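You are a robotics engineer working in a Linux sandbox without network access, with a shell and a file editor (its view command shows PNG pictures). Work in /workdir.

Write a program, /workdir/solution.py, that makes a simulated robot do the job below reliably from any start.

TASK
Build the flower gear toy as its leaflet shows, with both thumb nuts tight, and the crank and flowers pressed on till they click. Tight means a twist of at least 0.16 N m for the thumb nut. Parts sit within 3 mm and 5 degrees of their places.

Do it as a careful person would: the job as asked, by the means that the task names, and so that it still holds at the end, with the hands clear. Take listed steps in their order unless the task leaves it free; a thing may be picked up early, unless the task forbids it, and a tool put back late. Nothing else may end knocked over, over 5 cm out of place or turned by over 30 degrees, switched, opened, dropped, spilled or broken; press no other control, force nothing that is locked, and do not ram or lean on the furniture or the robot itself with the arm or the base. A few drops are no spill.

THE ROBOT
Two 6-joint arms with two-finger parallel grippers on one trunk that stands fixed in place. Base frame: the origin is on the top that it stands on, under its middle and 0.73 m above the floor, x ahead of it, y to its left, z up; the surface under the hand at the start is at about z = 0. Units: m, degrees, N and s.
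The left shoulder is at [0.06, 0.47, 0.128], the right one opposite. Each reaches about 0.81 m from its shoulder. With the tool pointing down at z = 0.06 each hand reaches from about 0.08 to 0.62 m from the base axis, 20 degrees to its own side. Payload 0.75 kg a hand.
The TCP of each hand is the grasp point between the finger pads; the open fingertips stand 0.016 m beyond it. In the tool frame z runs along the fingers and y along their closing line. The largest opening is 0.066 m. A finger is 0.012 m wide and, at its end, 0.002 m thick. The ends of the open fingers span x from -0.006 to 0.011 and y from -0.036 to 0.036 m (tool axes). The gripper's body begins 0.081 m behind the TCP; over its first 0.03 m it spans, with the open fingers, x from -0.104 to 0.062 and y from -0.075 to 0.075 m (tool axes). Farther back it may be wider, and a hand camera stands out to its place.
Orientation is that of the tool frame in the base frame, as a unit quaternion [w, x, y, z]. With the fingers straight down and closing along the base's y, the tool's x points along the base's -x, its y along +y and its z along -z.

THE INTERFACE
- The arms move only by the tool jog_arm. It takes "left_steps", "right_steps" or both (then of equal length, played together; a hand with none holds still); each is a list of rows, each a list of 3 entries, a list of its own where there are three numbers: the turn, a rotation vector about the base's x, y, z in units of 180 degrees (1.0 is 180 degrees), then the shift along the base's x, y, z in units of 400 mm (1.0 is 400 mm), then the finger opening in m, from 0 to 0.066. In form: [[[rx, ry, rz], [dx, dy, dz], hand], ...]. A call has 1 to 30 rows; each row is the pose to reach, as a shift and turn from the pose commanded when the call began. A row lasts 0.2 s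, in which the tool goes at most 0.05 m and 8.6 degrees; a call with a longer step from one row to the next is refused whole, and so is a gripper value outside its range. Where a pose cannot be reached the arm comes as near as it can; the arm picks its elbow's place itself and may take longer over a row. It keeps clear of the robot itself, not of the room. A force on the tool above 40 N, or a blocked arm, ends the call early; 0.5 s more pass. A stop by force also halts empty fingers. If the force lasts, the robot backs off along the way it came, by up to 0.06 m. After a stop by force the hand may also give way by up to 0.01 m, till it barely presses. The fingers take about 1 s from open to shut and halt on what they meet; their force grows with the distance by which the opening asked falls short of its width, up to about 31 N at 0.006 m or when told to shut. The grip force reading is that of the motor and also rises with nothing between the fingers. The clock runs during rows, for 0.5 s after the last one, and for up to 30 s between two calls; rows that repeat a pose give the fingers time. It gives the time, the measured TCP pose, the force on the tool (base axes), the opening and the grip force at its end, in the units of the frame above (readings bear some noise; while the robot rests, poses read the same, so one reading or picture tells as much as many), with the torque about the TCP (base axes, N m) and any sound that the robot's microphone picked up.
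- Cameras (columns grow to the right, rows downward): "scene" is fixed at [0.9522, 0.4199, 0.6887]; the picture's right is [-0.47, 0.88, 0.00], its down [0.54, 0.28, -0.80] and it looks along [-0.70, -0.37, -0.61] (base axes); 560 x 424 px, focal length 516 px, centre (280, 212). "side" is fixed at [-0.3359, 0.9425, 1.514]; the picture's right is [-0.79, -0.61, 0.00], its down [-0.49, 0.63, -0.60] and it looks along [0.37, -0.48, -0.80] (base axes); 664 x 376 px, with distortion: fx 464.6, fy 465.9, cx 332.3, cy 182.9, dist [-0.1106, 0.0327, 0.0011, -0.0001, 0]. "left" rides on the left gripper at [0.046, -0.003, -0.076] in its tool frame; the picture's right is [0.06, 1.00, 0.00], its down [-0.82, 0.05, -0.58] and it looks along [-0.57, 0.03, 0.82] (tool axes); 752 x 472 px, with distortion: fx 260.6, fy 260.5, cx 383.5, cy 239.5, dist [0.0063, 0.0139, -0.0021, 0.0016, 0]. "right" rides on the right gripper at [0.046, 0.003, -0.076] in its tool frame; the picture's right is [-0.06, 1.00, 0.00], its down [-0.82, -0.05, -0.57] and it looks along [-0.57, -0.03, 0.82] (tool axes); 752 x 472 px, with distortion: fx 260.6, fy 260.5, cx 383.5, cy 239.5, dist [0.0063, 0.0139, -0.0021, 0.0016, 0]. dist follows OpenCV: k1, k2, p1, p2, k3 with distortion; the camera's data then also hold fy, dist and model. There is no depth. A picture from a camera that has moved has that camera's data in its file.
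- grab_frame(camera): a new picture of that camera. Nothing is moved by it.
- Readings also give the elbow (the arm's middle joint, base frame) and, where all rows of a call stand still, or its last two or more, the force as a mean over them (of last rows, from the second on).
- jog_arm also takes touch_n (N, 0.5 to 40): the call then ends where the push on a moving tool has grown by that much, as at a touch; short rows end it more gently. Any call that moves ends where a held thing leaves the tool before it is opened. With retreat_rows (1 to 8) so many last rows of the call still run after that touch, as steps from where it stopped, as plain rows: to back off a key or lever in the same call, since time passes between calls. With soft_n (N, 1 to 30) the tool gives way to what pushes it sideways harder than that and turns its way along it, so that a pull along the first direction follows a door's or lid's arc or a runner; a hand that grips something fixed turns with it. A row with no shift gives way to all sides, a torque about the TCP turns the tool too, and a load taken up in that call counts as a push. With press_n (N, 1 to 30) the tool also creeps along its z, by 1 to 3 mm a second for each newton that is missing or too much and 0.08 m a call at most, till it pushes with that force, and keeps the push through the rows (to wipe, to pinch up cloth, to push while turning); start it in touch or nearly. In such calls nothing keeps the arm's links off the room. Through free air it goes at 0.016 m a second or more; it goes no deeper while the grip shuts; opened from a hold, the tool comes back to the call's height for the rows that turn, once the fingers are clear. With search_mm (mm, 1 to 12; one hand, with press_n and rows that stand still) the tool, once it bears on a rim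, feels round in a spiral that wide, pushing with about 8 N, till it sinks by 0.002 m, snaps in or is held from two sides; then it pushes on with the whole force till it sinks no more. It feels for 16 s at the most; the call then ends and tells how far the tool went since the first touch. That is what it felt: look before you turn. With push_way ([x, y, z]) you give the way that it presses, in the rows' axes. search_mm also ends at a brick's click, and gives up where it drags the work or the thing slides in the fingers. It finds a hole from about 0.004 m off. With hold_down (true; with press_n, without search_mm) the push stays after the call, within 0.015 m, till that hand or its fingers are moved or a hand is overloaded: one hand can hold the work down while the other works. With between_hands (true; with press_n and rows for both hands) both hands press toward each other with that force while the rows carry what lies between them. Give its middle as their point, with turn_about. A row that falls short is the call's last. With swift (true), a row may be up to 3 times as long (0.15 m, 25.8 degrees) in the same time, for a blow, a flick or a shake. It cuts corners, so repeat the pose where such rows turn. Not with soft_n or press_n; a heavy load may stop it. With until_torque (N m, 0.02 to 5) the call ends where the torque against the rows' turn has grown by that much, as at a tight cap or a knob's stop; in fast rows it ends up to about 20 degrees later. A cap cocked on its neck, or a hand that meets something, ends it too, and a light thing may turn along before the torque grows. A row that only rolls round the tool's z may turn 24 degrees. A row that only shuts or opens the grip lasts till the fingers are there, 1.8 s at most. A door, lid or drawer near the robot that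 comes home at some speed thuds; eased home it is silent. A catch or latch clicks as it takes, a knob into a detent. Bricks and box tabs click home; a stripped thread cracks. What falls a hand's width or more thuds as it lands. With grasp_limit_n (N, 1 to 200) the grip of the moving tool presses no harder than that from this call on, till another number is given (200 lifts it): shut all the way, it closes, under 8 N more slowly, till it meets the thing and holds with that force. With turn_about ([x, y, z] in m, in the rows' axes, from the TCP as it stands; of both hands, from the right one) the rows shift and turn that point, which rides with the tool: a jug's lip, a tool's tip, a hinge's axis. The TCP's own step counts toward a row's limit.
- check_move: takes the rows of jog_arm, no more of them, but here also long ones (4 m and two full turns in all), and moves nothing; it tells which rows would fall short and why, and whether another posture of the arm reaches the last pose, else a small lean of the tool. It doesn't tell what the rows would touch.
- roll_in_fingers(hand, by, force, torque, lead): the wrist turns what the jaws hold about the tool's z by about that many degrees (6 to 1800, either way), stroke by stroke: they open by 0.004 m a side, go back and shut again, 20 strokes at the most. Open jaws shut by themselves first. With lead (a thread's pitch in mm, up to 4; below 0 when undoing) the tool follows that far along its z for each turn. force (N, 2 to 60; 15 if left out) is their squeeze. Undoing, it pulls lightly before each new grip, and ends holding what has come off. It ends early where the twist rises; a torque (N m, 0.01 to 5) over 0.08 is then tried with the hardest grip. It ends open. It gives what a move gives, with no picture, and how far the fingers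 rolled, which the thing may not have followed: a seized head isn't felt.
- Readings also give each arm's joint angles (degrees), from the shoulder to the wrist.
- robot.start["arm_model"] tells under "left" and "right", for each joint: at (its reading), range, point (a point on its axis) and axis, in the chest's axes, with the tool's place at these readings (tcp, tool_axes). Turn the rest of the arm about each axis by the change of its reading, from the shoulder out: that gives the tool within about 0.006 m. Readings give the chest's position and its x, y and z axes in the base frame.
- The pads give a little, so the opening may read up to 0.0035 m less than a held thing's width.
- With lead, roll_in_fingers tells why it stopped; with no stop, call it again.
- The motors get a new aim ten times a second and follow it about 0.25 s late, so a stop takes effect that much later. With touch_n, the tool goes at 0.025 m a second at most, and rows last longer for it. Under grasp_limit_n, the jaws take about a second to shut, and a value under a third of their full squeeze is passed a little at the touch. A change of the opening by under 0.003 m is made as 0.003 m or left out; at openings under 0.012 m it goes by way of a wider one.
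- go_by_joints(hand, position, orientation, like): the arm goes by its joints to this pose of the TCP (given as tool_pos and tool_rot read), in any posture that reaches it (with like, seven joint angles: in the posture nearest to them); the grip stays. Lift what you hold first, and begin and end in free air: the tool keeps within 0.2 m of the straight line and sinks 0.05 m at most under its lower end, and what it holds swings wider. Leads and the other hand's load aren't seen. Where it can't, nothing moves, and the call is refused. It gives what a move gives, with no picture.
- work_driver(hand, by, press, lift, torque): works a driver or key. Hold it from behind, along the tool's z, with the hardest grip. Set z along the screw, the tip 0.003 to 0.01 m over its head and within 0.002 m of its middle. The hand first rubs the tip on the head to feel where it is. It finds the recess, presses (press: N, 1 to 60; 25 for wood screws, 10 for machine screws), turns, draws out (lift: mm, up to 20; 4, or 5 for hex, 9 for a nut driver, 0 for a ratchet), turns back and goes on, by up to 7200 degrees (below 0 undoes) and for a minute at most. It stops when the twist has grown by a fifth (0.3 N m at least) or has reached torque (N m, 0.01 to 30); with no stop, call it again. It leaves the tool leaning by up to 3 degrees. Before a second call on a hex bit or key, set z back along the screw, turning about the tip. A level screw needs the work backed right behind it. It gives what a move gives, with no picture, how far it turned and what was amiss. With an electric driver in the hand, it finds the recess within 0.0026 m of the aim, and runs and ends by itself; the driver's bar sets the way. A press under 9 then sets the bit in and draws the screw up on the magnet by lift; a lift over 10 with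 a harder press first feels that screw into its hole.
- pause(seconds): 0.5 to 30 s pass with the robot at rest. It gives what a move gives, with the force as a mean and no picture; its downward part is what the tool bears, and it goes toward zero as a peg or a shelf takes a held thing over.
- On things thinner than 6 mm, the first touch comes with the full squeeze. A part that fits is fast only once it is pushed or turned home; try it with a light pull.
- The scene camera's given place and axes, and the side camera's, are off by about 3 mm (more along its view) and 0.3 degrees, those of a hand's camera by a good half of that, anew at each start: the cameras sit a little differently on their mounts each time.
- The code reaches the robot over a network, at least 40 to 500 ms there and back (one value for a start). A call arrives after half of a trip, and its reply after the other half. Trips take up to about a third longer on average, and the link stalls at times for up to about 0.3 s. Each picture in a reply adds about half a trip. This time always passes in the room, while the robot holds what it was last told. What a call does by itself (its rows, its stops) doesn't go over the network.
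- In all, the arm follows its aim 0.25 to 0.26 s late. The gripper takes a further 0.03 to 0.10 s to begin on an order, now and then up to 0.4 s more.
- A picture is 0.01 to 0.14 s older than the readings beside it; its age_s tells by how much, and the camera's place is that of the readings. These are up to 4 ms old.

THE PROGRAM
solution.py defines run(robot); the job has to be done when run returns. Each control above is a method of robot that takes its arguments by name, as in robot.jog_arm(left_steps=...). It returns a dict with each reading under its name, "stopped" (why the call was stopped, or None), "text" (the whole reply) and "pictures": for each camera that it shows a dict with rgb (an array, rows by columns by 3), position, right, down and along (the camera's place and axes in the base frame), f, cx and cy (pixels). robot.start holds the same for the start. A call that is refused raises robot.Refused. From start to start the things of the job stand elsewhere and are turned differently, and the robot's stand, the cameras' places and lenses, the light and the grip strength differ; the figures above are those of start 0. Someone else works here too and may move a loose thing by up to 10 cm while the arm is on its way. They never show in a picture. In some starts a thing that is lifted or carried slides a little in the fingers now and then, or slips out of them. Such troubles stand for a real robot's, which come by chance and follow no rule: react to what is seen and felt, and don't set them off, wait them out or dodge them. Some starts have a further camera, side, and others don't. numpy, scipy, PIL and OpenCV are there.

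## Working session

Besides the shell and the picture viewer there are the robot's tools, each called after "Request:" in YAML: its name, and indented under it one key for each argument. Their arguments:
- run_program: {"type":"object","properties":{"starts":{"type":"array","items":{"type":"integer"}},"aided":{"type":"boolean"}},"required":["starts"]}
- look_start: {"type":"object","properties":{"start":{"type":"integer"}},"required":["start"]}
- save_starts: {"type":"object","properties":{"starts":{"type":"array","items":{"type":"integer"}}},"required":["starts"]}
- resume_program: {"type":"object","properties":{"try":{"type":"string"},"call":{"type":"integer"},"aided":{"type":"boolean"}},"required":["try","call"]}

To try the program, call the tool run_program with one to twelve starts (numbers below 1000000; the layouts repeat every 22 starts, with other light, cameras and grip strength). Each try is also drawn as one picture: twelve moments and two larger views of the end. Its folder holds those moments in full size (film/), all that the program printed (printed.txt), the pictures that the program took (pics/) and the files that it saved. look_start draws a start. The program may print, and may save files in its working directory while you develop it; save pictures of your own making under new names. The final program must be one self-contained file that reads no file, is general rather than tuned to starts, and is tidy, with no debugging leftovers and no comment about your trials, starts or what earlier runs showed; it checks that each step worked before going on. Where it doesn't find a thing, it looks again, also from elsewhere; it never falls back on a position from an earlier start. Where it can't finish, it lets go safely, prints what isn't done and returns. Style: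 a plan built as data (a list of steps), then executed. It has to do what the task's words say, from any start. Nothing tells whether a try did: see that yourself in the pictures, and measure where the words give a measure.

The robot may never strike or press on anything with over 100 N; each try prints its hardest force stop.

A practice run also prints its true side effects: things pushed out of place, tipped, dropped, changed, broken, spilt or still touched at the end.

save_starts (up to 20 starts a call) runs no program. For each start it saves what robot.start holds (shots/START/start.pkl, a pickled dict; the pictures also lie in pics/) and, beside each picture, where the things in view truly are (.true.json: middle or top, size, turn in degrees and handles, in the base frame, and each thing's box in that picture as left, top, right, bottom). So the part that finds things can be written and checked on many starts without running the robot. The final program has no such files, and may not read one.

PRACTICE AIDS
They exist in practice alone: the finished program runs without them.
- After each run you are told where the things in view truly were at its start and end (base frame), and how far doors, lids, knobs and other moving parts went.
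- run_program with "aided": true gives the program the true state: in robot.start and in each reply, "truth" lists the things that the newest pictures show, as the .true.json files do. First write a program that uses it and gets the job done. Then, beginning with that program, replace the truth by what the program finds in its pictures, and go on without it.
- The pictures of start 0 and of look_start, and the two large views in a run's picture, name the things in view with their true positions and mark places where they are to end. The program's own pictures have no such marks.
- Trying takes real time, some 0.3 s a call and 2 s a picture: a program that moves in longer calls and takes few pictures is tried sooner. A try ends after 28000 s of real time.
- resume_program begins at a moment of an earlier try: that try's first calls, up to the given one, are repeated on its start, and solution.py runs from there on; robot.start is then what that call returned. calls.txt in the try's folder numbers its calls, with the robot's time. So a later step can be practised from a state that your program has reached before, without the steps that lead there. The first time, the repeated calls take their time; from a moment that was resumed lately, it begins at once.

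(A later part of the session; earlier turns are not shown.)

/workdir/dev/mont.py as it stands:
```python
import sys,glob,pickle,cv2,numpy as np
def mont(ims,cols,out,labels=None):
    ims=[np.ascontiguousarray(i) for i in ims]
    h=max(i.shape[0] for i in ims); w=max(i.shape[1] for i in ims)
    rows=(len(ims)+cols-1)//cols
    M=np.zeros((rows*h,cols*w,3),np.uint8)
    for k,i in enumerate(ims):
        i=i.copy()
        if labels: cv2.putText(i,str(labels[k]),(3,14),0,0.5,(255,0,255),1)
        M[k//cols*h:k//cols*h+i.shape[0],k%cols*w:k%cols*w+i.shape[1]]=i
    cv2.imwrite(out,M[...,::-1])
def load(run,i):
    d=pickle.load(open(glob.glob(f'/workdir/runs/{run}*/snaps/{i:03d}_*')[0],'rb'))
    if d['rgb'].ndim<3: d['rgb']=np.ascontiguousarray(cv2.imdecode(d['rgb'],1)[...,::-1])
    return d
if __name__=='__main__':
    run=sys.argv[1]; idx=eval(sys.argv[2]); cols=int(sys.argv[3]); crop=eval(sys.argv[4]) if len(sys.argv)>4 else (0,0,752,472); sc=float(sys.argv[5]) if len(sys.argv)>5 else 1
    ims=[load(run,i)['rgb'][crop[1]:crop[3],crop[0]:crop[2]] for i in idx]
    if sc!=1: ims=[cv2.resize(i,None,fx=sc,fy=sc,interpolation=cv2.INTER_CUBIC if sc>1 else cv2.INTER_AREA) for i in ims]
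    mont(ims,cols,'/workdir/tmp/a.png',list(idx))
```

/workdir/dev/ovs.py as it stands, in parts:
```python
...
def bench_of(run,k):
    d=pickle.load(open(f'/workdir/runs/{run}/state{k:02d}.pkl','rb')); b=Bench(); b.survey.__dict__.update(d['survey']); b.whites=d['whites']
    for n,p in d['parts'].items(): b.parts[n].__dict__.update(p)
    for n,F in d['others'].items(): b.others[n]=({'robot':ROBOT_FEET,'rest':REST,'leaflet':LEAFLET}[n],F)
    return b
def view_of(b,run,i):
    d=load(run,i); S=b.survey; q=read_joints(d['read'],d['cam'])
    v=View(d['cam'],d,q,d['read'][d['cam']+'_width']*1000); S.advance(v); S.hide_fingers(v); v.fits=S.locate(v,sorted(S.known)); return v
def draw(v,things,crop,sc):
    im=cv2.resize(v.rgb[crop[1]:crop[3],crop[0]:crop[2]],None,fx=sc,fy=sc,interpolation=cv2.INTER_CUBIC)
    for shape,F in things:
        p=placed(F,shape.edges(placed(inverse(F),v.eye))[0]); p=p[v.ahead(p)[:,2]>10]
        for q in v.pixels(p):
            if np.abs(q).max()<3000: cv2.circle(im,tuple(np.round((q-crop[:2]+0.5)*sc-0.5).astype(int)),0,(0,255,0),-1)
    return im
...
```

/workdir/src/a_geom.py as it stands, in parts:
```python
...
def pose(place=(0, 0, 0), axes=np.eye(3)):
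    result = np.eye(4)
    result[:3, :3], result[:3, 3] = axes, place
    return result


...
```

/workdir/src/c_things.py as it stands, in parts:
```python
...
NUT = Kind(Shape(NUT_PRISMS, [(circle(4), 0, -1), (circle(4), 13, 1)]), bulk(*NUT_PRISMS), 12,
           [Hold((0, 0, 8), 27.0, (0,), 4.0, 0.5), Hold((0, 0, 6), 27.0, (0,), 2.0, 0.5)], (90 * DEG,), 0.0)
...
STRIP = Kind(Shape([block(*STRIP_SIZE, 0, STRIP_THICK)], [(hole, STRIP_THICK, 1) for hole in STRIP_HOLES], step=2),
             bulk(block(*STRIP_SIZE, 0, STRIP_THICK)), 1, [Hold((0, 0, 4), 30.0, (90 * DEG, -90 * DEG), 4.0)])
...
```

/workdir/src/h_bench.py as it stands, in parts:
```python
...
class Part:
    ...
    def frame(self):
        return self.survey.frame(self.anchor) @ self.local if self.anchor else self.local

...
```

View /workdir/runs/031_start44/film.png

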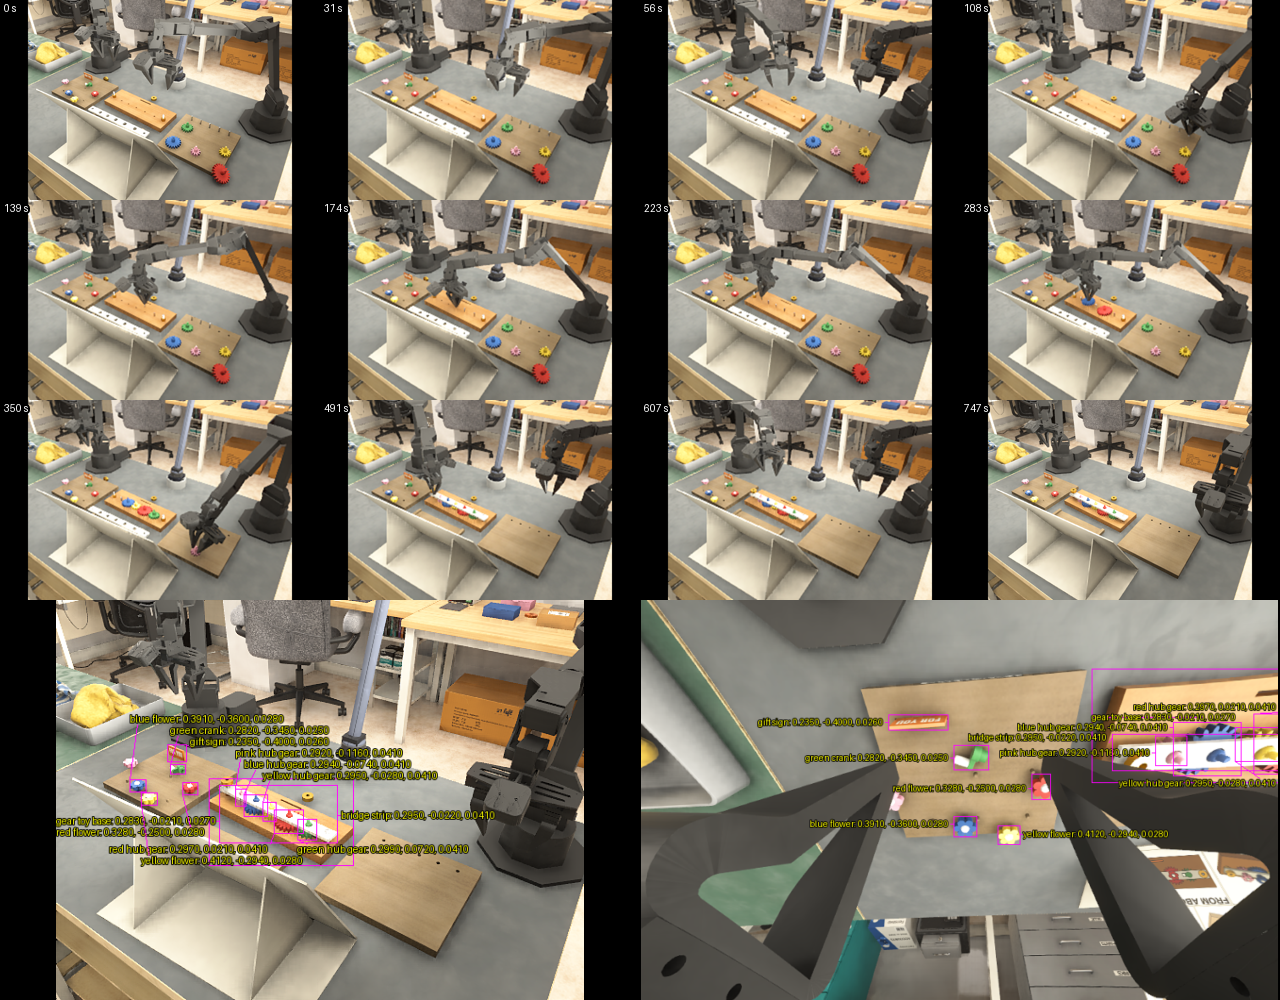

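```bash
cd /workdir; python3 dev/mont.py 031_start44 "[79,80,81,82,86,89]" 3 "(170,60,600,400)" 1.0; awk '/STEP 13/,/STEP 14/' runs/031_start47/log.txt | head -0; awk '/STEP 14/,/STEP 15/' runs/031_start47/log.txt | grep -v 'found strip' | cut -c1-170 | grep -v 'look ' | head -50; grep -h 'first turn' -A2 runs/031_*/log.txt | grep -v look | cut -c1-120
```

```text
STEP 14 start_nut ['left'] call 360 t 591.3 real 727 cpu 35
  plan 8.1 2 legs, checks 4
 leg right hold 27.0 from [ 174.23 -147.62    0.02] tilt0 yaw58 to [165.  -0.   0.] tilt0 yaw74 (40.0, 35.0)
  before 0.71 [ 0.31 -0.04  0.08  1.28 -0.57 -0.64]
  grasp [ 0.53 -0.68  0.01  0.09  0.18  0.09] width 26.8 27.0
  held 0.85 [ 0.4  -0.1   0.19  0.31  0.23  0.42]
  laid at -0.1962456911700186 [-1.9, -8.6, 5.7]
  lies 0.73 [ 0.17 -0.18  0.47  0.71  0.04 -0.07]
  plan 7.1 1 legs, checks 2
 leg left hold 27.0 from [164.27  -0.39   0.16] tilt0 yaw-74 to [304.71 170.63  44.4 ] tilt0 yaw-1 (40.0, 35.0)
  before 0.78 [ 0.04 -0.13 -0.22 -1.05  0.51 -0.73]
  grasp [-0.98  0.34  0.64  0.3   0.35 -0.05] width 25.0 27.0
  held 0.71 [-2.36  0.11 -1.33  0.15 -0.46 -5.96]
  held 0.80 [-0.05  0.05  0.02  0.06 -0.04 -1.43]
  peck [-0. -0.] [-1.19 -2.54  7.85 -0.37  0.14 -0.43] [-0.8, -0.5, 14.2]
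  first turn 7.8521594830533274 0.523114327143233 157.46464855094598
  nut 0.08 6.662499999999987 5.326092100671431
TROUBLE start_nut ('left',) call 387 the left nut did not stay on its stud
spot [398. 186.  10.] 0.71 left nut (array([397.13, 186.26,   7.  ]), 2)
  plan 4.1 1 legs, checks 3
 leg left hold 27.0 from [397.35 186.31   0.51] tilt1 yaw-59 to [305.51 169.53  44.4 ] tilt0 yaw-1 (40.0, 35.0)
  before 0.73 [-0.13  0.22  0.53 -0.55  0.88 -4.46]
  grasp [-1.18 -0.16  0.64  0.18  0.08  0.05] width 25.0 27.0
  held 0.69 [-0.85  0.11 -0.6   0.38  1.41 -6.23]
  held 0.76 [-0.05  0.    0.07  0.07 -0.   -1.63]
  peck [-0. -0.] [ 1.18 -0.86 10.49 -0.2  -0.07 -0.22] [-3.6, 4.7, 18.6]
  held 0.77 [-0.16  0.01 -0.14 -0.09 -0.01 -0.62]
  peck [-0.3 -0. ] [ 0.06  0.56  8.16  0.01  0.16 -0.06] [-0.8, 0.8, 19.2]
  first turn 8.164379991635684 6.133980500743434 157.3729365285598
  nut 0.88 6.662499999999994 7.179909899713913
STEP 15 tighten_nut ['left'] call 425 t 706.2 real 852 cpu 39
  first turn 8.261245849981528 2.932822928041695 157.48571776204616
  nut 0.12 6.662500000000001 6.483736952019399
--
  first turn 7.8438486188837615 6.614895110350908 157.39380787483137
  nut 0.84 6.662500000000001 7.018199964369963
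--
  first turn 8.022789884676044 6.242334902221515 157.9781852000278
  nut 0.86 6.662499999999994 7.091890765486454
--
  first turn 7.840189856565587 5.979124747606804 157.50880397632275
  nut 0.85 6.662499999999994 7.058395697978135
--
  first turn 7.8521594830533274 0.523114327143233 157.46464855094598
  nut 0.08 6.662499999999987 5.326092100671431
--
  first turn 8.164379991635684 6.133980500743434 157.3729365285598
  nut 0.88 6.662499999999994 7.179909899713913
--
  first turn 7.51926218695386 6.173285169302055 157.75559811821154
  nut 0.81 6.662500000000001 6.677859872688941
--
  first turn 7.961409085523165 6.496748028578452 157.68364054886754
  nut 0.84 6.662499999999987 7.2711243013284985
--
  first turn 7.766128697929915 6.185713292210494 157.50294371571633
  nut 0.89 6.662499999999994 6.996005766884828
--
  first turn 8.072899481278945 3.366213941476474 157.90995628844942
  nut 0.84 6.662499999999994 7.217424624706467
```

View /workdir/tmp/a.png

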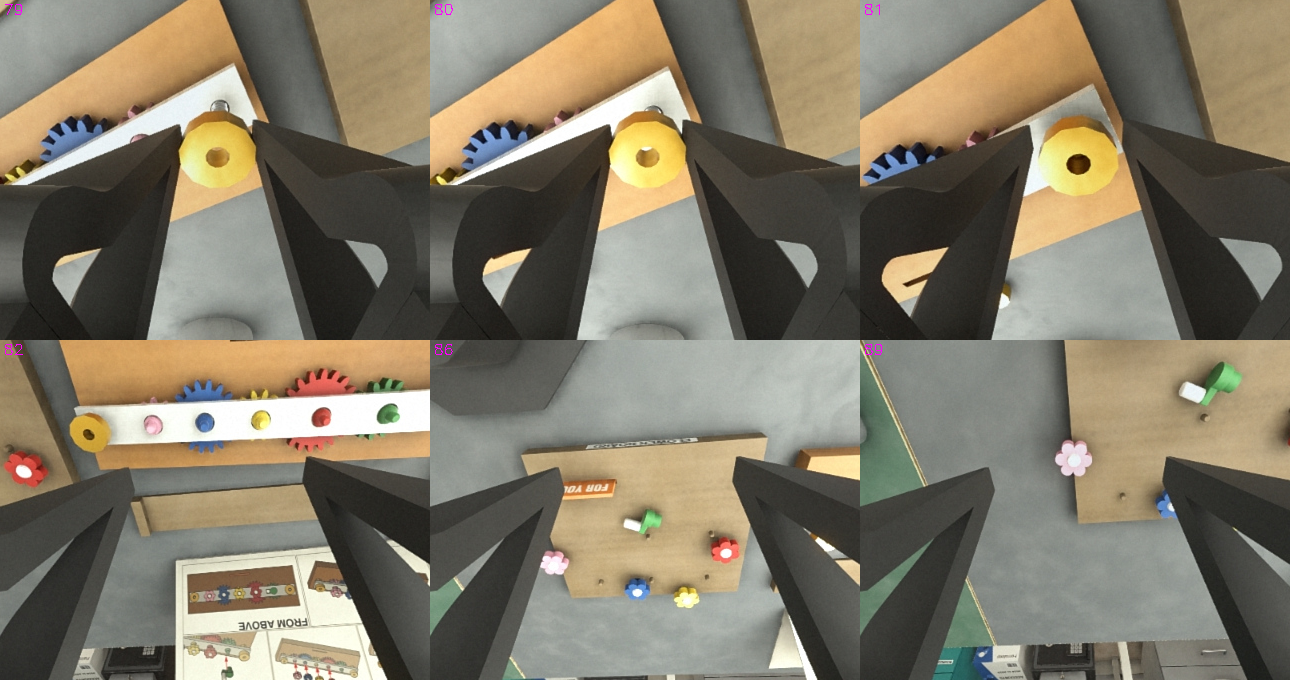

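```bash
cd /workdir; cat dev/ovs.py; for s in 44 45 47 49 50; do echo == $s; awk '/STEP 12/,/STEP 16/' runs/031_start$s/log.txt | grep -E 'peck|bear|first|STEP|  nut|stroke|twists' | cut -c1-150; done
```

```text
"""python3 ovs.py RUN STATE snap[,snap] [crop] [scale]: overlays known parts and fixtures"""
import sys,pickle; sys.path.insert(0,'/workdir/src')
from k_job import *
from mont import load,mont
np.set_printoptions(precision=2,suppress=True,linewidth=200)
def bench_of(run,k):
    d=pickle.load(open(f'/workdir/runs/{run}/state{k:02d}.pkl','rb')); b=Bench(); b.survey.__dict__.update(d['survey']); b.whites=d['whites']
    for n,p in d['parts'].items(): b.parts[n].__dict__.update(p)
    for n,F in d['others'].items(): b.others[n]=({'robot':ROBOT_FEET,'rest':REST,'leaflet':LEAFLET}[n],F)
    return b
def view_of(b,run,i):
    d=load(run,i); S=b.survey; q=read_joints(d['read'],d['cam'])
    v=View(d['cam'],d,q,d['read'][d['cam']+'_width']*1000); S.advance(v); S.hide_fingers(v); v.fits=S.locate(v,sorted(S.known)); return v
def draw(v,things,crop,sc):
    im=cv2.resize(v.rgb[crop[1]:crop[3],crop[0]:crop[2]],None,fx=sc,fy=sc,interpolation=cv2.INTER_CUBIC)
    for shape,F in things:
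        p=placed(F,shape.edges(placed(inverse(F),v.eye))[0]); p=p[v.ahead(p)[:,2]>10]
        for q in v.pixels(p):
            if np.abs(q).max()<3000: cv2.circle(im,tuple(np.round((q-crop[:2]+0.5)*sc-0.5).astype(int)),0,(0,255,0),-1)
    return im
if __name__=='__main__':
    run=sys.argv[1]; b=bench_of(run,int(sys.argv[2])); crop=eval(sys.argv[4]) if len(sys.argv)>4 else (0,0,752,472); sc=float(sys.argv[5]) if len(sys.argv)>5 else 1.5
    ims=[]
    for i in eval('['+sys.argv[3]+']'):
        v=view_of(b,run,i); print(i,v.fits); ims.append(draw(v,[(p.kind.shape,p.frame) for p in b.seen_parts()],crop,sc))
    mont(ims,2 if len(ims)>1 else 1,'/workdir/tmp/a.png')
== 44
STEP 12 start_nut ['right'] call 233 t 410.1 real 486 cpu 29
  peck [-0. -0.] [ 0.64 -1.38  8.26 -0.04 -0.11  0.02] [-2.3, -2.3, 15.5]
  first turn 8.261245849981528 2.932822928041695 157.48571776204616
  nut 0.12 6.662500000000001 6.483736952019399
== 45
STEP 12 start_nut ['right'] call 267 t 553.4 real 581 cpu 33
  peck [-0. -0.] [-0.18 -0.23  7.84 -0.05  0.16 -0.03] [-4.9, -6.0, 15.1]
  first turn 7.8438486188837615 6.614895110350908 157.39380787483137
  nut 0.84 6.662500000000001 7.018199964369963
STEP 13 tighten_nut ['right'] call 282 t 589.3 real 627 cpu 34
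  stroke 157.485693794966 None 0.02 26.599999999999998
  nut 0.84 6.106791305359664 6.045300330837307
  stroke 157.20276285860373 None 0.07 25.0
  nut 0.74 5.134874070911586 5.147414861129199
  stroke 157.6039532098137 None 0.11 25.0
  nut 0.74 4.235595579150683 4.235885418492515
  stroke 157.61064105752214 None -0.03 25.0
  nut 0.73 3.3240429148205664 3.3204857918464867
  stroke 157.06368925397803 None 0.07 25.0
  nut 0.75 2.4105424263812694 2.286356025154177
  stroke 157.3392678695561 None 0.02 25.0
  nut 0.76 1.3754557894959802 1.428265816118575
  stroke 147.62124950279014 None -0.02 25.0
  nut 0.82 0.551108699789431 0.5241158955989889
  stroke -57.7569711974031 stopped in row 13 (right hand): the torque grew by the amount asked; the commanded pose is now the measured one -0.08 26.9
   twists [ 0.   -0.02  0.14  0.19  0.26  0.27  0.23  0.34  0.35] -52.38808720701779
  nut 0.80 0.36007760114551246 0.4039476994216571
STEP 14 start_nut ['left'] call 341 t 707.6 real 807 cpu 35
  peck [-0. -0.] [ 1.66 -2.75 10.16 -0.15  0.   -0.44] [-4.0, 7.2, 15.1]
  peck [-0. -0.] [-0.09 -2.99 10.3  -0.23  0.15 -0.13] [-3.4, 4.9, 14.1]
  peck [-0. -0.] [ 0.75 -2.14 10.47 -0.36  0.06 -0.06] [-3.9, 4.6, 14.5]
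  peck [-0. -0.] [ 0.21 -0.03  8.02 -0.09 -0.04 -0.3 ] [-5.8, 6.0, 11.5]
  first turn 8.022789884676044 6.242334902221515 157.9781852000278
  nut 0.86 6.662499999999994 7.091890765486454
STEP 15 tighten_nut ['left'] call 366 t 769.7 real 888 cpu 36
  stroke 157.58140443638422 None -0.01 25.0
  nut 0.83 6.180149777860123 6.244936092351757
  stroke 157.5762314697841 None -0.01 25.3
  nut 0.82 5.333213066415006 5.482118879326961
  stroke 157.67939560150447 None -0.03 25.0
  nut 0.83 4.570037644599516 4.579108462090687
  stroke 157.89644233499604 None -0.03 25.0
  nut 0.82 3.6662735928719528 3.73501203238218
  stroke 157.69489656730022 None -0.06 25.3
  nut 0.82 2.8228769748568325 2.8948993378134986
  stroke 157.7119665092284 None -0.03 25.3
  nut 0.77 1.982705009656442 2.0596152334638873
  stroke 157.7497208976265 None -0.04 25.0
  nut 0.84 1.1472898136804446 1.080591821851172
  stroke 37.1893998869865 stopped in row 24 (left hand): the torque grew by the amount asked; the commanded pose is now the measured one 0.01 25.0
   twists [0.   0.08 0.21 0.32 0.33] 38.99317704215085
  nut 0.76 0.5868786277991376 0.5972028311931084
STEP 16 fit_cap ['blue flower', 'blue'] call 421 t 884.5 real 1067 cpu 37
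== 47
STEP 12 start_nut ['right'] call 269 t 449.0 real 501 cpu 33
  peck [-0. -0.] [-0.84 -0.19  7.84 -0.2   0.3   0.22] [-4.4, -6.1, 11.7]
  first turn 7.840189856565587 5.979124747606804 157.50880397632275
  nut 0.85 6.662499999999994 7.058395697978135
STEP 13 tighten_nut ['right'] call 285 t 482.5 real 541 cpu 34
  stroke 157.37819447316184 None 0.01 26.8
  nut 0.87 6.14736030050188 6.094694630697568
  stroke 157.4436826614327 None 0.03 25.0
  nut 0.80 5.183431843678704 5.285557864254123
  stroke 157.40201001604288 None 0.02 25.0
  nut 0.80 4.374439773920628 4.2976385961870776
  stroke 157.50552431977164 None -0.01 25.0
  nut 0.80 3.386161081187872 3.302656826028361
  stroke 157.58006668284355 None 0.04 25.2
  nut 0.80 2.390920483379581 2.4801087075712758
  stroke 157.71047530181198 None 0.05 25.0
  nut 0.79 1.5679195572177491 1.4752379977950483
  stroke 147.92703017529226 None 0.03 25.2
  nut 0.74 0.5970191430197147 0.7929132941181436
  stroke -37.52998632971564 stopped in row 18 (right hand): the torque grew by the amount asked; the commanded pose is now the measured one -0.14 25.0
   twists [0.   0.07 0.15 0.17 0.15 0.2  0.18 0.19 0.25 0.26 0.23 0.26 0.23 0.27 0.27 0.25] -25.20305281837458
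  nut 0.78 0.5586424133185304 0.8714512921177757
  stroke -103.70634268818148 stopped in row 3 (right hand): the torque grew by the amount asked; the commanded pose is now the measured one 0.05 25.6
   twists [0.   0.28 0.33] -103.59965989566236
  nut 0.82 0.8669594264517357 0.7558265702600409
STEP 14 start_nut ['left'] call 360 t 591.3 real 727 cpu 35
  peck [-0. -0.] [-1.19 -2.54  7.85 -0.37  0.14 -0.43] [-0.8, -0.5, 14.2]
  first turn 7.8521594830533274 0.523114327143233 157.46464855094598
  nut 0.08 6.662499999999987 5.326092100671431
  peck [-0. -0.] [ 1.18 -0.86 10.49 -0.2  -0.07 -0.22] [-3.6, 4.7, 18.6]
  peck [-0.3 -0. ] [ 0.06  0.56  8.16  0.01  0.16 -0.06] [-0.8, 0.8, 19.2]
  first turn 8.164379991635684 6.133980500743434 157.3729365285598
  nut 0.88 6.662499999999994 7.179909899713913
STEP 15 tighten_nut ['left'] call 425 t 706.2 real 852 cpu 39
  stroke 157.50136404562903 None 0.02 25.0
  nut 0.86 6.268446830111003 6.453576301132841
  stroke 157.6665791985229 None 0.04 26.3
  nut 0.85 5.541539567804605 5.56140255976576
  stroke 157.77377924699064 None 0.03 26.8
  nut 0.81 4.648993604047014 4.593836951953385
  stroke 157.66124849083798 None 0.05 26.8
  nut 0.82 3.6818187280268617 3.487048247486861
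  stroke 157.6667883169867 None -0.00 25.0
  nut 0.75 2.5750107880528788 2.8078065320354213
  stroke 157.38832870476853 None 0.03 25.0
  nut 0.73 1.8967359462549638 1.8550739854203115
  stroke 157.71233307152465 None 0.03 25.0
  nut 0.69 0.9428783844775026 0.8858928453522878
  stroke -41.338858840464184 stopped in row 17 (left hand): the torque grew by the amount asked; the commanded pose is now the measured one -0.01 26.1
   twists [0.   0.1  0.21 0.21 0.31 0.35] -39.028827389691266
  nut 0.75 0.6648472163261232 0.6631070998585216
STEP 16 fit_cap ['blue flower', 'blue'] call 480 t 790.5 real 989 cpu 40
== 49
STEP 12 start_nut ['right'] call 260 t 528.3 real 567 cpu 33
  peck [-0. -0.] [-0.3  -1.24  7.52 -0.44 -0.03 -0.01] [-2.8, -2.9, 14.7]
  first turn 7.51926218695386 6.173285169302055 157.75559811821154
  nut 0.81 6.662500000000001 6.677859872688941
STEP 13 tighten_nut ['right'] call 275 t 563.5 real 613 cpu 33
  stroke 157.110450834708 None 0.10 26.8
  nut 0.82 5.767754140623971 5.80474767594707
  stroke 157.41520540484194 None 0.02 25.2
  nut 0.75 4.893583768291371 4.92426574351412
  stroke 157.1225271662925 None 0.08 25.1
  nut 0.79 4.014118079742268 3.835345163945597
  stroke 157.43528076135186 None 0.00 25.6
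  nut 0.80 2.9241115501909007 3.001636076658748
  stroke 157.44655167181992 None 0.07 26.3
  nut 0.74 2.090363327798265 2.019683867710043
  stroke 157.13684030778958 None 0.05 26.9
  nut 0.71 1.1094865055302066 1.2212179403774996
  stroke 147.46424843770254 None 0.07 26.700000000000003
  nut 0.77 0.34460596663546283 0.32539843041494265
  stroke -25.06904616529693 stopped in row 21 (right hand): the torque grew by the amount asked; the commanded pose is now the measured one -0.15 25.1
   twists [0.   0.   0.17 0.27 0.24 0.45] -23.47596456297529
  nut 0.76 0.047860396266671046 0.005554498399384045
STEP 14 start_nut ['left'] call 332 t 677.9 real 779 cpu 35
  peck [-0. -0.] [-0.72  0.02  7.96  0.21  0.17 -0.29] [0.4, -1.3, 13.0]
  first turn 7.961409085523165 6.496748028578452 157.68364054886754
  nut 0.84 6.662499999999987 7.2711243013284985
STEP 15 tighten_nut ['left'] call 359 t 745.3 real 846 cpu 36
  stroke 157.72799261107045 None -0.01 25.1
  nut 0.87 6.358874326984505 6.469876049381682
  stroke 157.375731165817 None 0.02 25.2
  nut 0.87 5.558849205055928 5.4839177996446296
  stroke 157.68779438585 None 0.01 25.5
  nut 0.86 4.571807402471542 4.586128474713945
  stroke 157.60829129950875 None 0.03 25.6
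  nut 0.85 3.674294129923986 3.628158110615388
  stroke 157.46101339054314 None 0.01 25.9
  nut 0.78 2.7168351474537786 2.7286765233586223
  stroke 157.79379306649264 None -0.01 26.9
  nut 0.73 1.8161980752110622 1.752559611266797
  stroke 148.05856492181667 None 0.04 26.8
  nut 0.82 0.8738840386215969 0.9579877465799882
  stroke -58.90909935838476 stopped in row 13 (left hand): the torque grew by the amount asked; the commanded pose is now the measured one -0.15 25.0
   twists [0.   0.02 0.18 0.18 0.3  0.25 0.28 0.27 0.39] -54.123001711032074
  nut 0.75 0.7979498971299179 0.7345527373100538
STEP 16 fit_cap ['blue flower', 'blue'] call 418 t 858.7 real 1027 cpu 37
== 50
STEP 12 start_nut ['right'] call 283 t 543.5 real 644 cpu 33
  peck [-0. -0.] [-1.   -0.75  7.77  0.07  0.17  0.05] [-6.9, -8.3, 14.6]
  first turn 7.766128697929915 6.185713292210494 157.50294371571633
  nut 0.89 6.662499999999994 6.996005766884828
STEP 13 tighten_nut ['right'] call 309 t 600.3 real 707 cpu 36
  stroke 157.521693804471 None 0.08 25.2
  nut 0.58 6.084472107841528 5.904738636771128
  stroke 156.9798396656003 None 0.05 26.4
  nut 0.62 4.995086415710013 5.340725046645517
  stroke 157.59166820860338 None 0.05 26.8
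  nut 0.85 4.428948420921202 4.12134812905601
  stroke 157.61381962369506 None 0.12 27.0
  nut 0.57 3.2094945886959607 3.2422467723166832
  stroke 157.6616211135659 None -0.01 25.2
  nut 0.77 2.330227254561244 2.638309559287947
  stroke 157.48183552738521 None 0.04 25.4
  nut 0.83 1.7269142970400821 1.6521998968072893
  stroke 147.62803617539458 None 0.07 25.8
  nut 0.71 0.7750192156427218 0.721949511091573
  stroke -4.689025007928191 stopped in row 27 (right hand): the torque grew by the amount asked; the commanded pose is now the measured one -0.19 25.2
   twists [ 0.   -0.    0.13  0.22  0.21  0.26  0.31  0.3 ] -0.7677383818493974
  nut 0.71 0.37364751459132606 0.46287905154978404
STEP 14 start_nut ['left'] call 367 t 705.3 real 856 cpu 37
  peck [-0. -0.] [-1.47  1.5   8.07 -0.12  0.04 -0.37] [-2.3, 3.4, 15.6]
  first turn 8.072899481278945 3.366213941476474 157.90995628844942
  nut 0.84 6.662499999999994 7.217424624706467
STEP 15 tighten_nut ['left'] call 394 t 766.5 real 923 cpu 38
  stroke 157.71171415911448 None 0.02 25.2
  nut 0.85 6.305231172765097 6.395598621261662
  stroke 157.46593581877346 None 0.08 26.0
  nut 0.84 5.484258566335363 5.49034450520557
  stroke 157.3853546855065 None 0.11 26.8
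  nut 0.82 4.579284245880892 4.640243246435986
  stroke 157.27671294303906 None 0.09 27.0
  nut 0.77 3.7295602153837706 3.60043356830662
  stroke 157.40591601072808 None 0.04 26.599999999999998
  nut 0.80 2.6893019154915763 2.6650138306654014
  stroke 157.27518772024683 None 0.04 25.2
  nut 0.75 1.7543360955256588 1.8674730867997695
  stroke 157.37843303088772 None 0.06 25.2
  nut 0.72 0.9564368609980747 0.7801432150101206
  stroke -12.109682808457283 stopped in row 25 (left hand): the torque grew by the amount asked; the commanded pose is now the measured one -0.03 26.2
   twists [0.   0.06 0.21 0.23 0.31 0.33] -9.809314055193017
  nut 0.77 0.45760739142837537 0.6544137596711224
STEP 16 fit_cap ['blue flower', 'blue'] call 449 t 875.4 real 1090 cpu 39
```

```bash
cd /workdir/dev; cat > t1.py <<'E'
from ovs import *
import json
run='031_start44'; b=bench_of(run,99)
ims=[]
for i in (80,81,82):
    v=view_of(b,run,i); d=load(run,i); print(i,v.fits,v.shares,b.survey.state[b.survey.slots['base']])
    for t in d['truth'] or []:
        if 'nut' in t['name'] or 'base' in t['name']: print('   ',t['name'],t['centre'],t['yaw'],t['tilt'])
    F=b.survey.frame('base')@pose((140,12,44.4+7))
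    ims.append(draw(v,[(NUT.shape,F),(STRIP.shape,b.parts['strip'].frame)],(250,100,500,300) if i<82 else (180,60,430,260),2.5))
mont(ims,2,'/workdir/tmp/a.png')
run='031_start47'
for i in range(95,125):
    try: d=load(run,i)
    except: break
    print(i,d['cam'],[(t['centre'],t['tilt']) for t in d['truth'] if 'nut' in t['name']])
E
python3 t1.py; awk '/STEP 14/,/TROUBLE/' ../runs/031_start47/log.txt | grep look
```

```text
80 {'strip': False, 'base': True, 'flower board': True} {'base': 0.9888888888888889, 'flower board': 0.9782608695652174} [290.09 -17.6   -1.6 ]
    gear toy base [0.283, -0.021, 0.027] -92.0 0
81 {'strip': False, 'base': True, 'flower board': True} {'base': 1.0, 'flower board': 0.9696969696969697} [290.09 -17.6   -1.6 ]
    gear toy base [0.283, -0.021, 0.027] -92.0 0
82 {'strip': False, 'base': True, 'gear board': True, 'flower board': True} {'base': 0.7959770114942529, 'gear board': 0.9473684210526315, 'flower board': 0.9726027397260274} [290.09 -17.6   -1.6 ]
    gear toy base [0.283, -0.021, 0.027] -92.0 0
95 right [([0.176, -0.147, 0.007], 0), ([0.296, -0.108, 0.051], 0)]
96 right [([0.176, -0.147, 0.007], 0), ([0.298, -0.106, 0.051], 0)]
97 right [([0.176, -0.147, 0.007], 0), ([0.297, -0.108, 0.051], 0)]
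98 right [([0.176, -0.147, 0.007], 0), ([0.297, -0.108, 0.051], 0)]
99 right [([0.165, -0.002, 0.025], 1), ([0.297, -0.108, 0.051], 0)]
100 right [([0.165, 0.0, 0.007], 0), ([0.297, -0.108, 0.051], 0)]
101 left [([0.165, 0.0, 0.007], 0), ([0.297, -0.108, 0.051], 0)]
102 left [([0.306, 0.174, 0.082], 1), ([0.297, -0.108, 0.051], 0)]
103 left [([0.305, 0.172, 0.072], 1), ([0.297, -0.108, 0.051], 0)]
104 left [([0.395, 0.189, 0.007], 0), ([0.297, -0.109, 0.051], 0)]
105 left [([0.395, 0.189, 0.007], 0), ([0.297, -0.109, 0.051], 0)]
106 left [([0.395, 0.189, 0.007], 0), ([0.297, -0.109, 0.051], 0)]
107 left [([0.395, 0.189, 0.007], 0), ([0.297, -0.109, 0.051], 0)]
108 left [([0.395, 0.189, 0.007], 0), ([0.297, -0.109, 0.051], 0)]
109 left [([0.395, 0.189, 0.007], 0), ([0.297, -0.109, 0.051], 0)]
110 left [([0.395, 0.189, 0.007], 0), ([0.297, -0.109, 0.051], 0)]
111 left [([0.395, 0.189, 0.007], 0), ([0.297, -0.109, 0.051], 0)]
112 left [([0.395, 0.189, 0.007], 0), ([0.297, -0.109, 0.051], 0)]
113 left [([0.395, 0.189, 0.007], 0), ([0.297, -0.109, 0.051], 0)]
114 left [([0.305, 0.171, 0.083], 2), ([0.297, -0.109, 0.051], 0)]
115 left [([0.306, 0.171, 0.071], 1), ([0.297, -0.109, 0.051], 0)]
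116 left [([0.305, 0.172, 0.072], 2), ([0.297, -0.109, 0.051], 0)]
117 left [([0.305, 0.171, 0.058], 0), ([0.297, -0.109, 0.051], 0)]
118 left [([0.302, 0.172, 0.057], 0), ([0.297, -0.109, 0.051], 0)]
119 left [([0.304, 0.171, 0.056], 0), ([0.297, -0.109, 0.051], 0)]
120 left [([0.304, 0.171, 0.055], 0), ([0.297, -0.109, 0.051], 0)]
121 left [([0.304, 0.171, 0.054], 0), ([0.297, -0.109, 0.051], 0)]
122 left [([0.304, 0.172, 0.053], 0), ([0.297, -0.109, 0.051], 0)]
123 left [([0.303, 0.172, 0.052], 0), ([0.297, -0.109, 0.051], 0)]
124 left [([0.302, 0.172, 0.051], 0), ([0.297, -0.108, 0.051], 0)]
  look 98 {'base': True, 'flower': True} 2.6
  look 99 {'base': True} 0.0
  look 100 {'base': True} 0.1
  look 101 {'flower': False, 'base': True} 5.0
  look 102 {'base': True, 'gear b': True} 8.0
  look 103 {'base': True, 'gear b': True} 3.5
  look 104 {'base': True, 'gear b': True} 3.3
```

View /workdir/tmp/a.png

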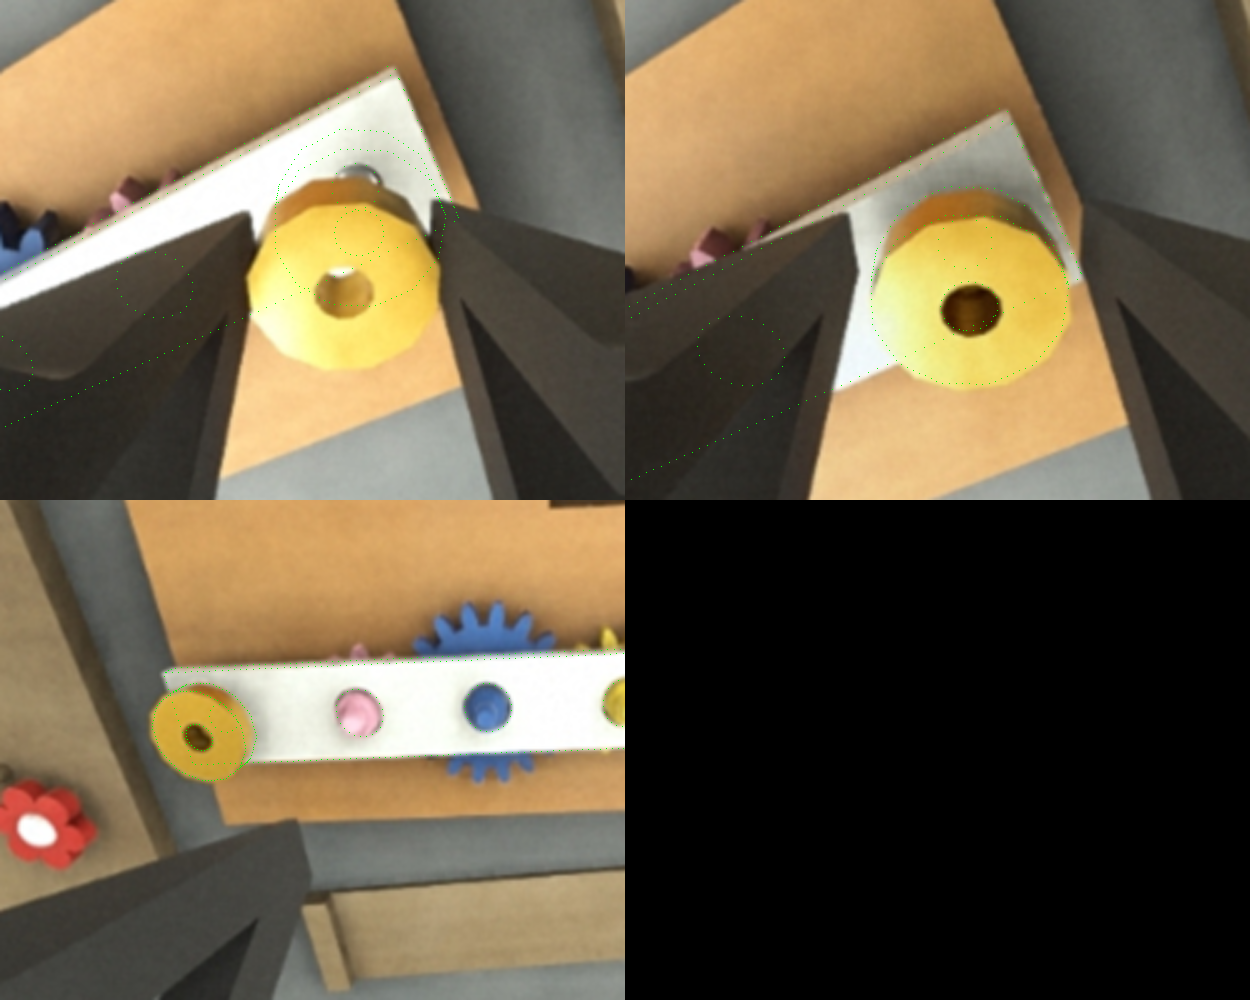

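```bash
cd /workdir; awk '/STEP 20/,/STEP 21/' runs/031_start45/log.txt | grep -v 'held 0' | grep -v look | cut -c1-150 | head -42; echo; awk '/STEP 21/,0' runs/031_start47/log.txt | grep -v look| cut -c1-150 | head -44
```

```text
STEP 20 fit_cap ['crank', 'green'] call 490 t 1013.0 real 1239 cpu 41
  plan 15.8 1 legs, checks 6
 leg right hold 11.0 from [ 390.78 -459.63   26.51] tilt50 yaw19 to [314.96  47.51  49.6 ] tilt39 yaw170 (24.0, 19.0)
  before 0.68 [ 0.24 -0.13 -0.33 -0.56  1.17 -0.17]
  grasp [-1.21  0.34 -0.58 -0.36 -0.37 -0.33] width 9.299999999999999 11.0
  peck [-0. -0.] [ 0.71 -0.32  7.18 -0.47 -0.03  0.38] [-2.4, -7.9, 6.8]
  peck [-0.3 -0. ] [-1.55  0.16  6.67 -0.26 -0.04  0.59] [-2.9, -15.9, 2.6]
  peck [-0.   0.3] [ 0.04  0.17  6.81 -0.29 -0.05  0.58] [0.4, 5.8, 8.4]
  peck [-0. -0.] [-0.05  0.11  6.74  0.    0.17  0.49] [-3.3, -13.7, 1.8]
  peck [-0.3 -0.9] [-0.9  -1.12  6.58 -0.16  0.19  0.53] [-2.3, -10.5, 2.4]
  peck [0.3 1.2] [ 0.62  1.58  6.79 -0.66 -0.48  1.08] [1.8, 15.5, 10.8]
  peck [ 0.9 -0.9] [-0.24 -0.58  6.69 -0.3  -0.08  0.58] [-0.4, 8.4, 9.4]
  peck [ 1.5 -0.3] [ 2.03  0.1   6.7  -0.55 -0.35  0.6 ] [0.0, 10.5, 11.2]
  peck [-0.6  1.2] [-0.05  0.23  6.92 -0.34 -0.07  0.45] [-2.7, -10.0, 6.3]
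  peck [ 0.9 -1.5] [ 0.88 -1.73  6.82 -0.35  0.03  0.6 ] [-3.8, -16.2, 6.0]
  peck [-0.9  1.5] [-1.25  1.71  6.81 -0.53 -0.22  0.69] [-2.1, -10.2, 6.8]
  peck [0.9 1.2] [ 0.79  1.83  6.68 -0.18 -0.1   0.38] [-0.5, 4.5, 7.1]
TROUBLE fit_cap ('crank', 'green') call 534 the crank does not go into its place
  laid at -0.2988016366681592 [2.5, 1.9, 1.0]
  lies 0.67 [ 1.07  0.21  1.18 -1.25  0.63 -1.08]
  plan 16.3 1 legs, checks 8
 leg right hold 11.0 from [ 390.2  -458.02   26.1 ] tilt44 yaw-161 to [315.31  47.66  49.6 ] tilt45 yaw5 (24.0, 19.0)
  before 0.73 [-0.62  0.03  0.51  0.44 -0.99  0.15]
  grasp [ 0.01 -0.35 -0.49  0.22 -0.23 -0.34] width 9.299999999999999 11.0
  peck [-0. -0.] [ 0.68 -0.12  7.97 -0.31 -0.73  0.61] [-1.5, -6.4, 8.5]
  peck [-0.3 -0. ] [-0.46 -1.65  1.23 -0.47 -0.09 -0.17] [-0.5, -0.6, 4.8]
  pressed [-0.46 -1.65  1.23 -0.47 -0.09 -0.17]
  seated 0.70 [ 0.44 -1.83  1.17 -0.3  -0.5   0.52]
  tip left tilt5 yaw-75 4.307599613162871 0.23796811674708726
  tips [ 0.42 -0.01 -0.25 -0.05 -0.05  0.03]
  press False [317.44  39.59  84.3 ] [4.2, -7.4, 12.2] 0.0
  press False [316.93  39.76  84.12] [-1.1, 3.6, 12.9] 0.0
  press False [317.03  39.76  84.1 ] [-3.0, 4.6, 17.0] 0.0
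  press False [316.97  39.8   83.96] [-0.7, 0.5, 19.5] 0.0
   >> 573 jog_arm heard: snap
  press True [317.09  39.51  83.2 ] [-0.4, 0.0, 23.8] 0.0
  tips [ 0.03 -0.11 -1.39  0.11  0.06 -0.05]
STEP 21 fit_sign [] call 575 t 1200.5 real 1505 cpu 47

STEP 21 fit_sign [] call 638 t 1097.1 real 1367 cpu 58
  plan 5.7 1 legs, checks 2
 leg right hold 4.0 from [ 232.56 -350.96    5.  ] tilt0 yaw89 to [243.34  31.38  10.  ] tilt0 yaw88 (17.0, 12.0)
  grasp [-0.13  0.7   0.5  -0.35  0.    0.13] width 2.9 4.0
  held 0.64 [-0.6  -0.45  0.29  0.75  1.91 -0.13]
  held 0.63 [ 0.1   0.04  0.03 -0.06  0.71 -0.04]
  peck [-0. -0.] [-0.01  1.34 13.79  0.39  0.06 -0.16] [-2.1, -7.1, 8.3]
  held 0.60 [ 0.55  0.32 -0.25 -0.85  0.17  0.97]
  peck [-0.  -0.3] [ 1.55 -0.31 13.97  0.21 -0.38 -0.14] [-3.8, -9.1, 7.5]
  held 0.52 [ 0.1  -0.58 -0.02  0.74  0.45 -0.13]
  peck [-0.3 -0.3] [-0.95  0.54 14.06  0.39 -0.03 -0.03] [-1.9, -5.0, 9.2]
  held 0.58 [ 0.43  0.27 -0.1   0.03  1.32 -0.73]
  peck [-0.  -0.3] [-0.25 -0.09 14.58  0.47  0.08 -0.59] [-2.2, -5.1, 8.6]
  held 0.55 [ 1.35  0.3  -0.08 -0.61  1.31  1.2 ]
  peck [-0.  -0.6] [ 0.04 -0.42 14.41  0.4  -0.11 -0.31] [-2.3, -7.4, 8.7]
  held 0.58 [-0.28 -0.26 -0.28  0.28 -0.81 -0.23]
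  peck [-0.  -0.9] [-0.05 -0.55 13.86  0.31 -0.05 -0.37] [-1.1, -2.1, 10.8]
  held 0.67 [-0.    0.13 -0.18 -0.17 -0.17  0.06]
  peck [0.9 0.9] [ 1.71  1.03 13.52  0.28 -0.22 -0.03] [-2.5, -8.1, 9.3]
  held 0.49 [ 0.44 -0.27  0.07  0.31  0.96 -0.01]
  peck [-0.9 -1.2] [-1.09 -0.85 13.59  0.38 -0.07 -0.13] [-2.0, -4.6, 9.1]
  held 0.59 [ 0.29  0.14 -0.06 -0.15  0.4   0.03]
  peck [ 0.6 -1.5] [ 0.64 -1.2  13.42  0.35 -0.02 -0.2 ] [0.6, 1.1, 10.7]
  held 0.61 [ 0.32  0.03  0.01 -0.05  0.61  0.03]
  peck [0.3 1.2] [-1.03  2.35 13.15  0.34  0.03  0.1 ] [0.9, 0.1, 11.8]
  held 0.66 [ 0.43  0.26 -0.22 -0.43  0.43 -0.12]
  peck [0.6 0.9] [ 1.4   0.1  13.45  0.41 -0.32  0.1 ] [-0.7, -0.6, 10.1]
  held 0.61 [ 0.21 -0.55 -0.08  0.77  1.02 -0.06]
  peck [-1.8  0.3] [-2.5   0.77 13.62  0.48 -0.1  -0.34] [-1.2, -1.2, 10.6]
TROUBLE fit_sign () call 682 the sign does not go into its place
  held 0.67 [ 0.23  0.16  0.19 -0.25  0.43  0.09]
  held 0.68 [ 0.1   0.23 -0.09 -0.3   0.12  0.03]
  peck [-0. -0.] [ 0.32  1.67 13.12  0.39 -0.12 -0.16] [2.4, 4.4, 13.4]
  held 0.70 [ 0.41  0.09 -0.21 -0.14  0.69 -0.06]
  peck [-0. -0.] [ 0.22  0.77 13.54  0.46 -0.11  0.03] [-2.4, -3.8, 9.9]
  held 0.69 [ 0.22 -0.01 -0.12  0.06  0.61  0.03]
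  peck [-0.  -0.3] [-0.77  0.32  8.07  0.1   0.17 -0.29] [-0.2, 1.0, 3.0]
  down [-0.14  0.36 -0.45  0.15 -0.14 -0.05] [-3.9, -8.3, 6.5]
  seated 0.65 [ 0.19 -0.46 -0.26 -0.81 -0.46  0.36]
END call 701 real 1527 cpu 61 MB 209
```

```bash
cd /workdir; awk '/STEP 21/,0' runs/031_start50/log.txt | grep -v look | grep -v 'held 0'| cut -c1-150 | awk 'NR<18 || NR>42';  awk '/STEP 21/,0' runs/031_start50/log.txt | grep look | head -3;  awk '/STEP 21/,0' runs/031_start47/log.txt | grep look | head -3
```

```text
STEP 21 fit_sign [] call 602 t 1168.7 real 1528 cpu 50
  plan 6.2 1 legs, checks 4
 leg right hold 4.0 from [ 235.64 -395.9     5.  ] tilt9 yaw89 to [226.05  -6.12  10.  ] tilt9 yaw94 (17.0, 12.0)
  grasp [ 2.94  1.14  0.3  -0.23  0.24 -0.09] width 3.0 4.0
  peck [-0. -0.] [ 0.74  0.21 13.13  0.36 -0.29 -0.02] [-3.1, -7.3, 5.2]
  peck [-0.3 -0. ] [-0.21 -4.92 13.27 -0.36 -0.12  0.12] [-0.1, 0.9, 12.5]
  peck [-0.3 -0. ] [-0.62 -2.88 12.58 -0.52 -0.01 -0.02] [-4.3, -12.6, 7.5]
  peck [-0.3 -0. ] [-0.19 -1.97 12.99 -0.49 -0.23  0.26] [1.2, 2.3, 14.1]
  peck [-0.3 -0. ] [-0.52  2.79 13.36  0.49 -0.12  0.2 ] [-2.6, -7.9, 6.5]
  peck [-0.3 -0. ] [-0.16 -1.19 13.13 -0.01 -0.26  0.06] [1.3, 2.4, 12.2]
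  peck [-0.3  0.3] [-0.21 -0.97 12.96 -0.28 -0.17  0.41] [2.3, 6.3, 14.6]
  peck [-0.3  0.6] [ 0.26 -2.1  12.71 -0.54  0.06  0.03] [-2.4, -7.2, 10.2]
  peck [-0.3  0.6] [-1.45 -1.31 12.82 -0.47 -0.04  0.09] [-4.2, -9.6, 12.3]
  peck [-0.3  0.6] [ 0.12  0.94 12.69 -0.42 -0.08 -0.04] [1.1, 4.1, 14.8]
  peck [-0.6  0.3] [-0.75  0.63 12.74 -0.4  -0.23  0.34] [1.6, 5.7, 14.5]
  peck [ 1.2 -0. ] [ 1.03 -1.3  12.35 -0.73  0.08  0.02] [-1.9, -7.2, 11.3]
TROUBLE fit_sign () call 646 the sign does not go into its place
TROUBLE fit_sign () call 728 the sign does not go into its place
  peck [-0. -0.] [ 1.11 -0.89 13.2   0.28 -0.37 -0.22] [-4.9, -12.6, 3.4]
  peck [-0.3 -0. ] [ 0.71 -1.72 13.38  0.14 -0.13  0.16] [-4.2, -14.4, 4.9]
  peck [-0.3  0.3] [-0.83 -4.96 12.25 -0.75  0.14  0.07] [-3.8, -14.1, 5.9]
  peck [-0.3  0.3] [-1.32 -1.82 12.14 -0.38 -0.03 -0.02] [-2.7, -11.4, 5.0]
  peck [-0.   0.3] [ 1.06  2.56 12.22  0.34 -0.3   0.33] [-3.8, -12.7, 3.7]
  peck [-0.   0.3] [-1.35  1.65 12.47  0.08 -0.23  0.1 ] [2.8, 3.9, 9.5]
  peck [-0.   0.3] [-0.69  1.86 12.16  0.22 -0.08  0.02] [2.6, 7.6, 8.5]
  peck [-0. -0.] [ 0.   -0.95 12.27 -0.15 -0.15  0.11] [-4.1, -10.9, 4.0]
  peck [-0.   0.3] [-0.61 -1.76 12.05 -0.19  0.08  0.43] [-2.2, -9.3, 5.5]
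  peck [-0.   0.3] [-0.2  -0.41 12.14 -0.08  0.01  0.09] [2.9, 4.4, 9.5]
  peck [0.3 0.6] [ 2.27  0.92 10.88 -0.05 -0.31 -0.  ] [2.5, 5.1, 6.2]
  bear [ 2.6  -0.95  7.39  0.07 -0.32  0.29] [3.2, 7.0, 11.8]
  down [ 2.46 -2.77  3.86 -0.02 -0.17  0.03] [-3.4, -10.4, 8.2]
  down [ 2.39 -2.69  3.42  0.48 -0.23  0.06] [0.9, 2.2, 9.8]
  seated 0.61 [-1.66 -0.03  0.59 -0.04  1.53  0.53]
END call 773 real 2024 cpu 57 MB 201
  look 160 {'flower': True} 2.0
  look 161 {'base': True} 0.9
  look 162 {'base': True} 2.8
  look 167 {'flower': True} 4.2
  look 168 {'base': True, 'gear b': True} 0.8
  look 169 {'base': True, 'gear b': True} 0.9
```

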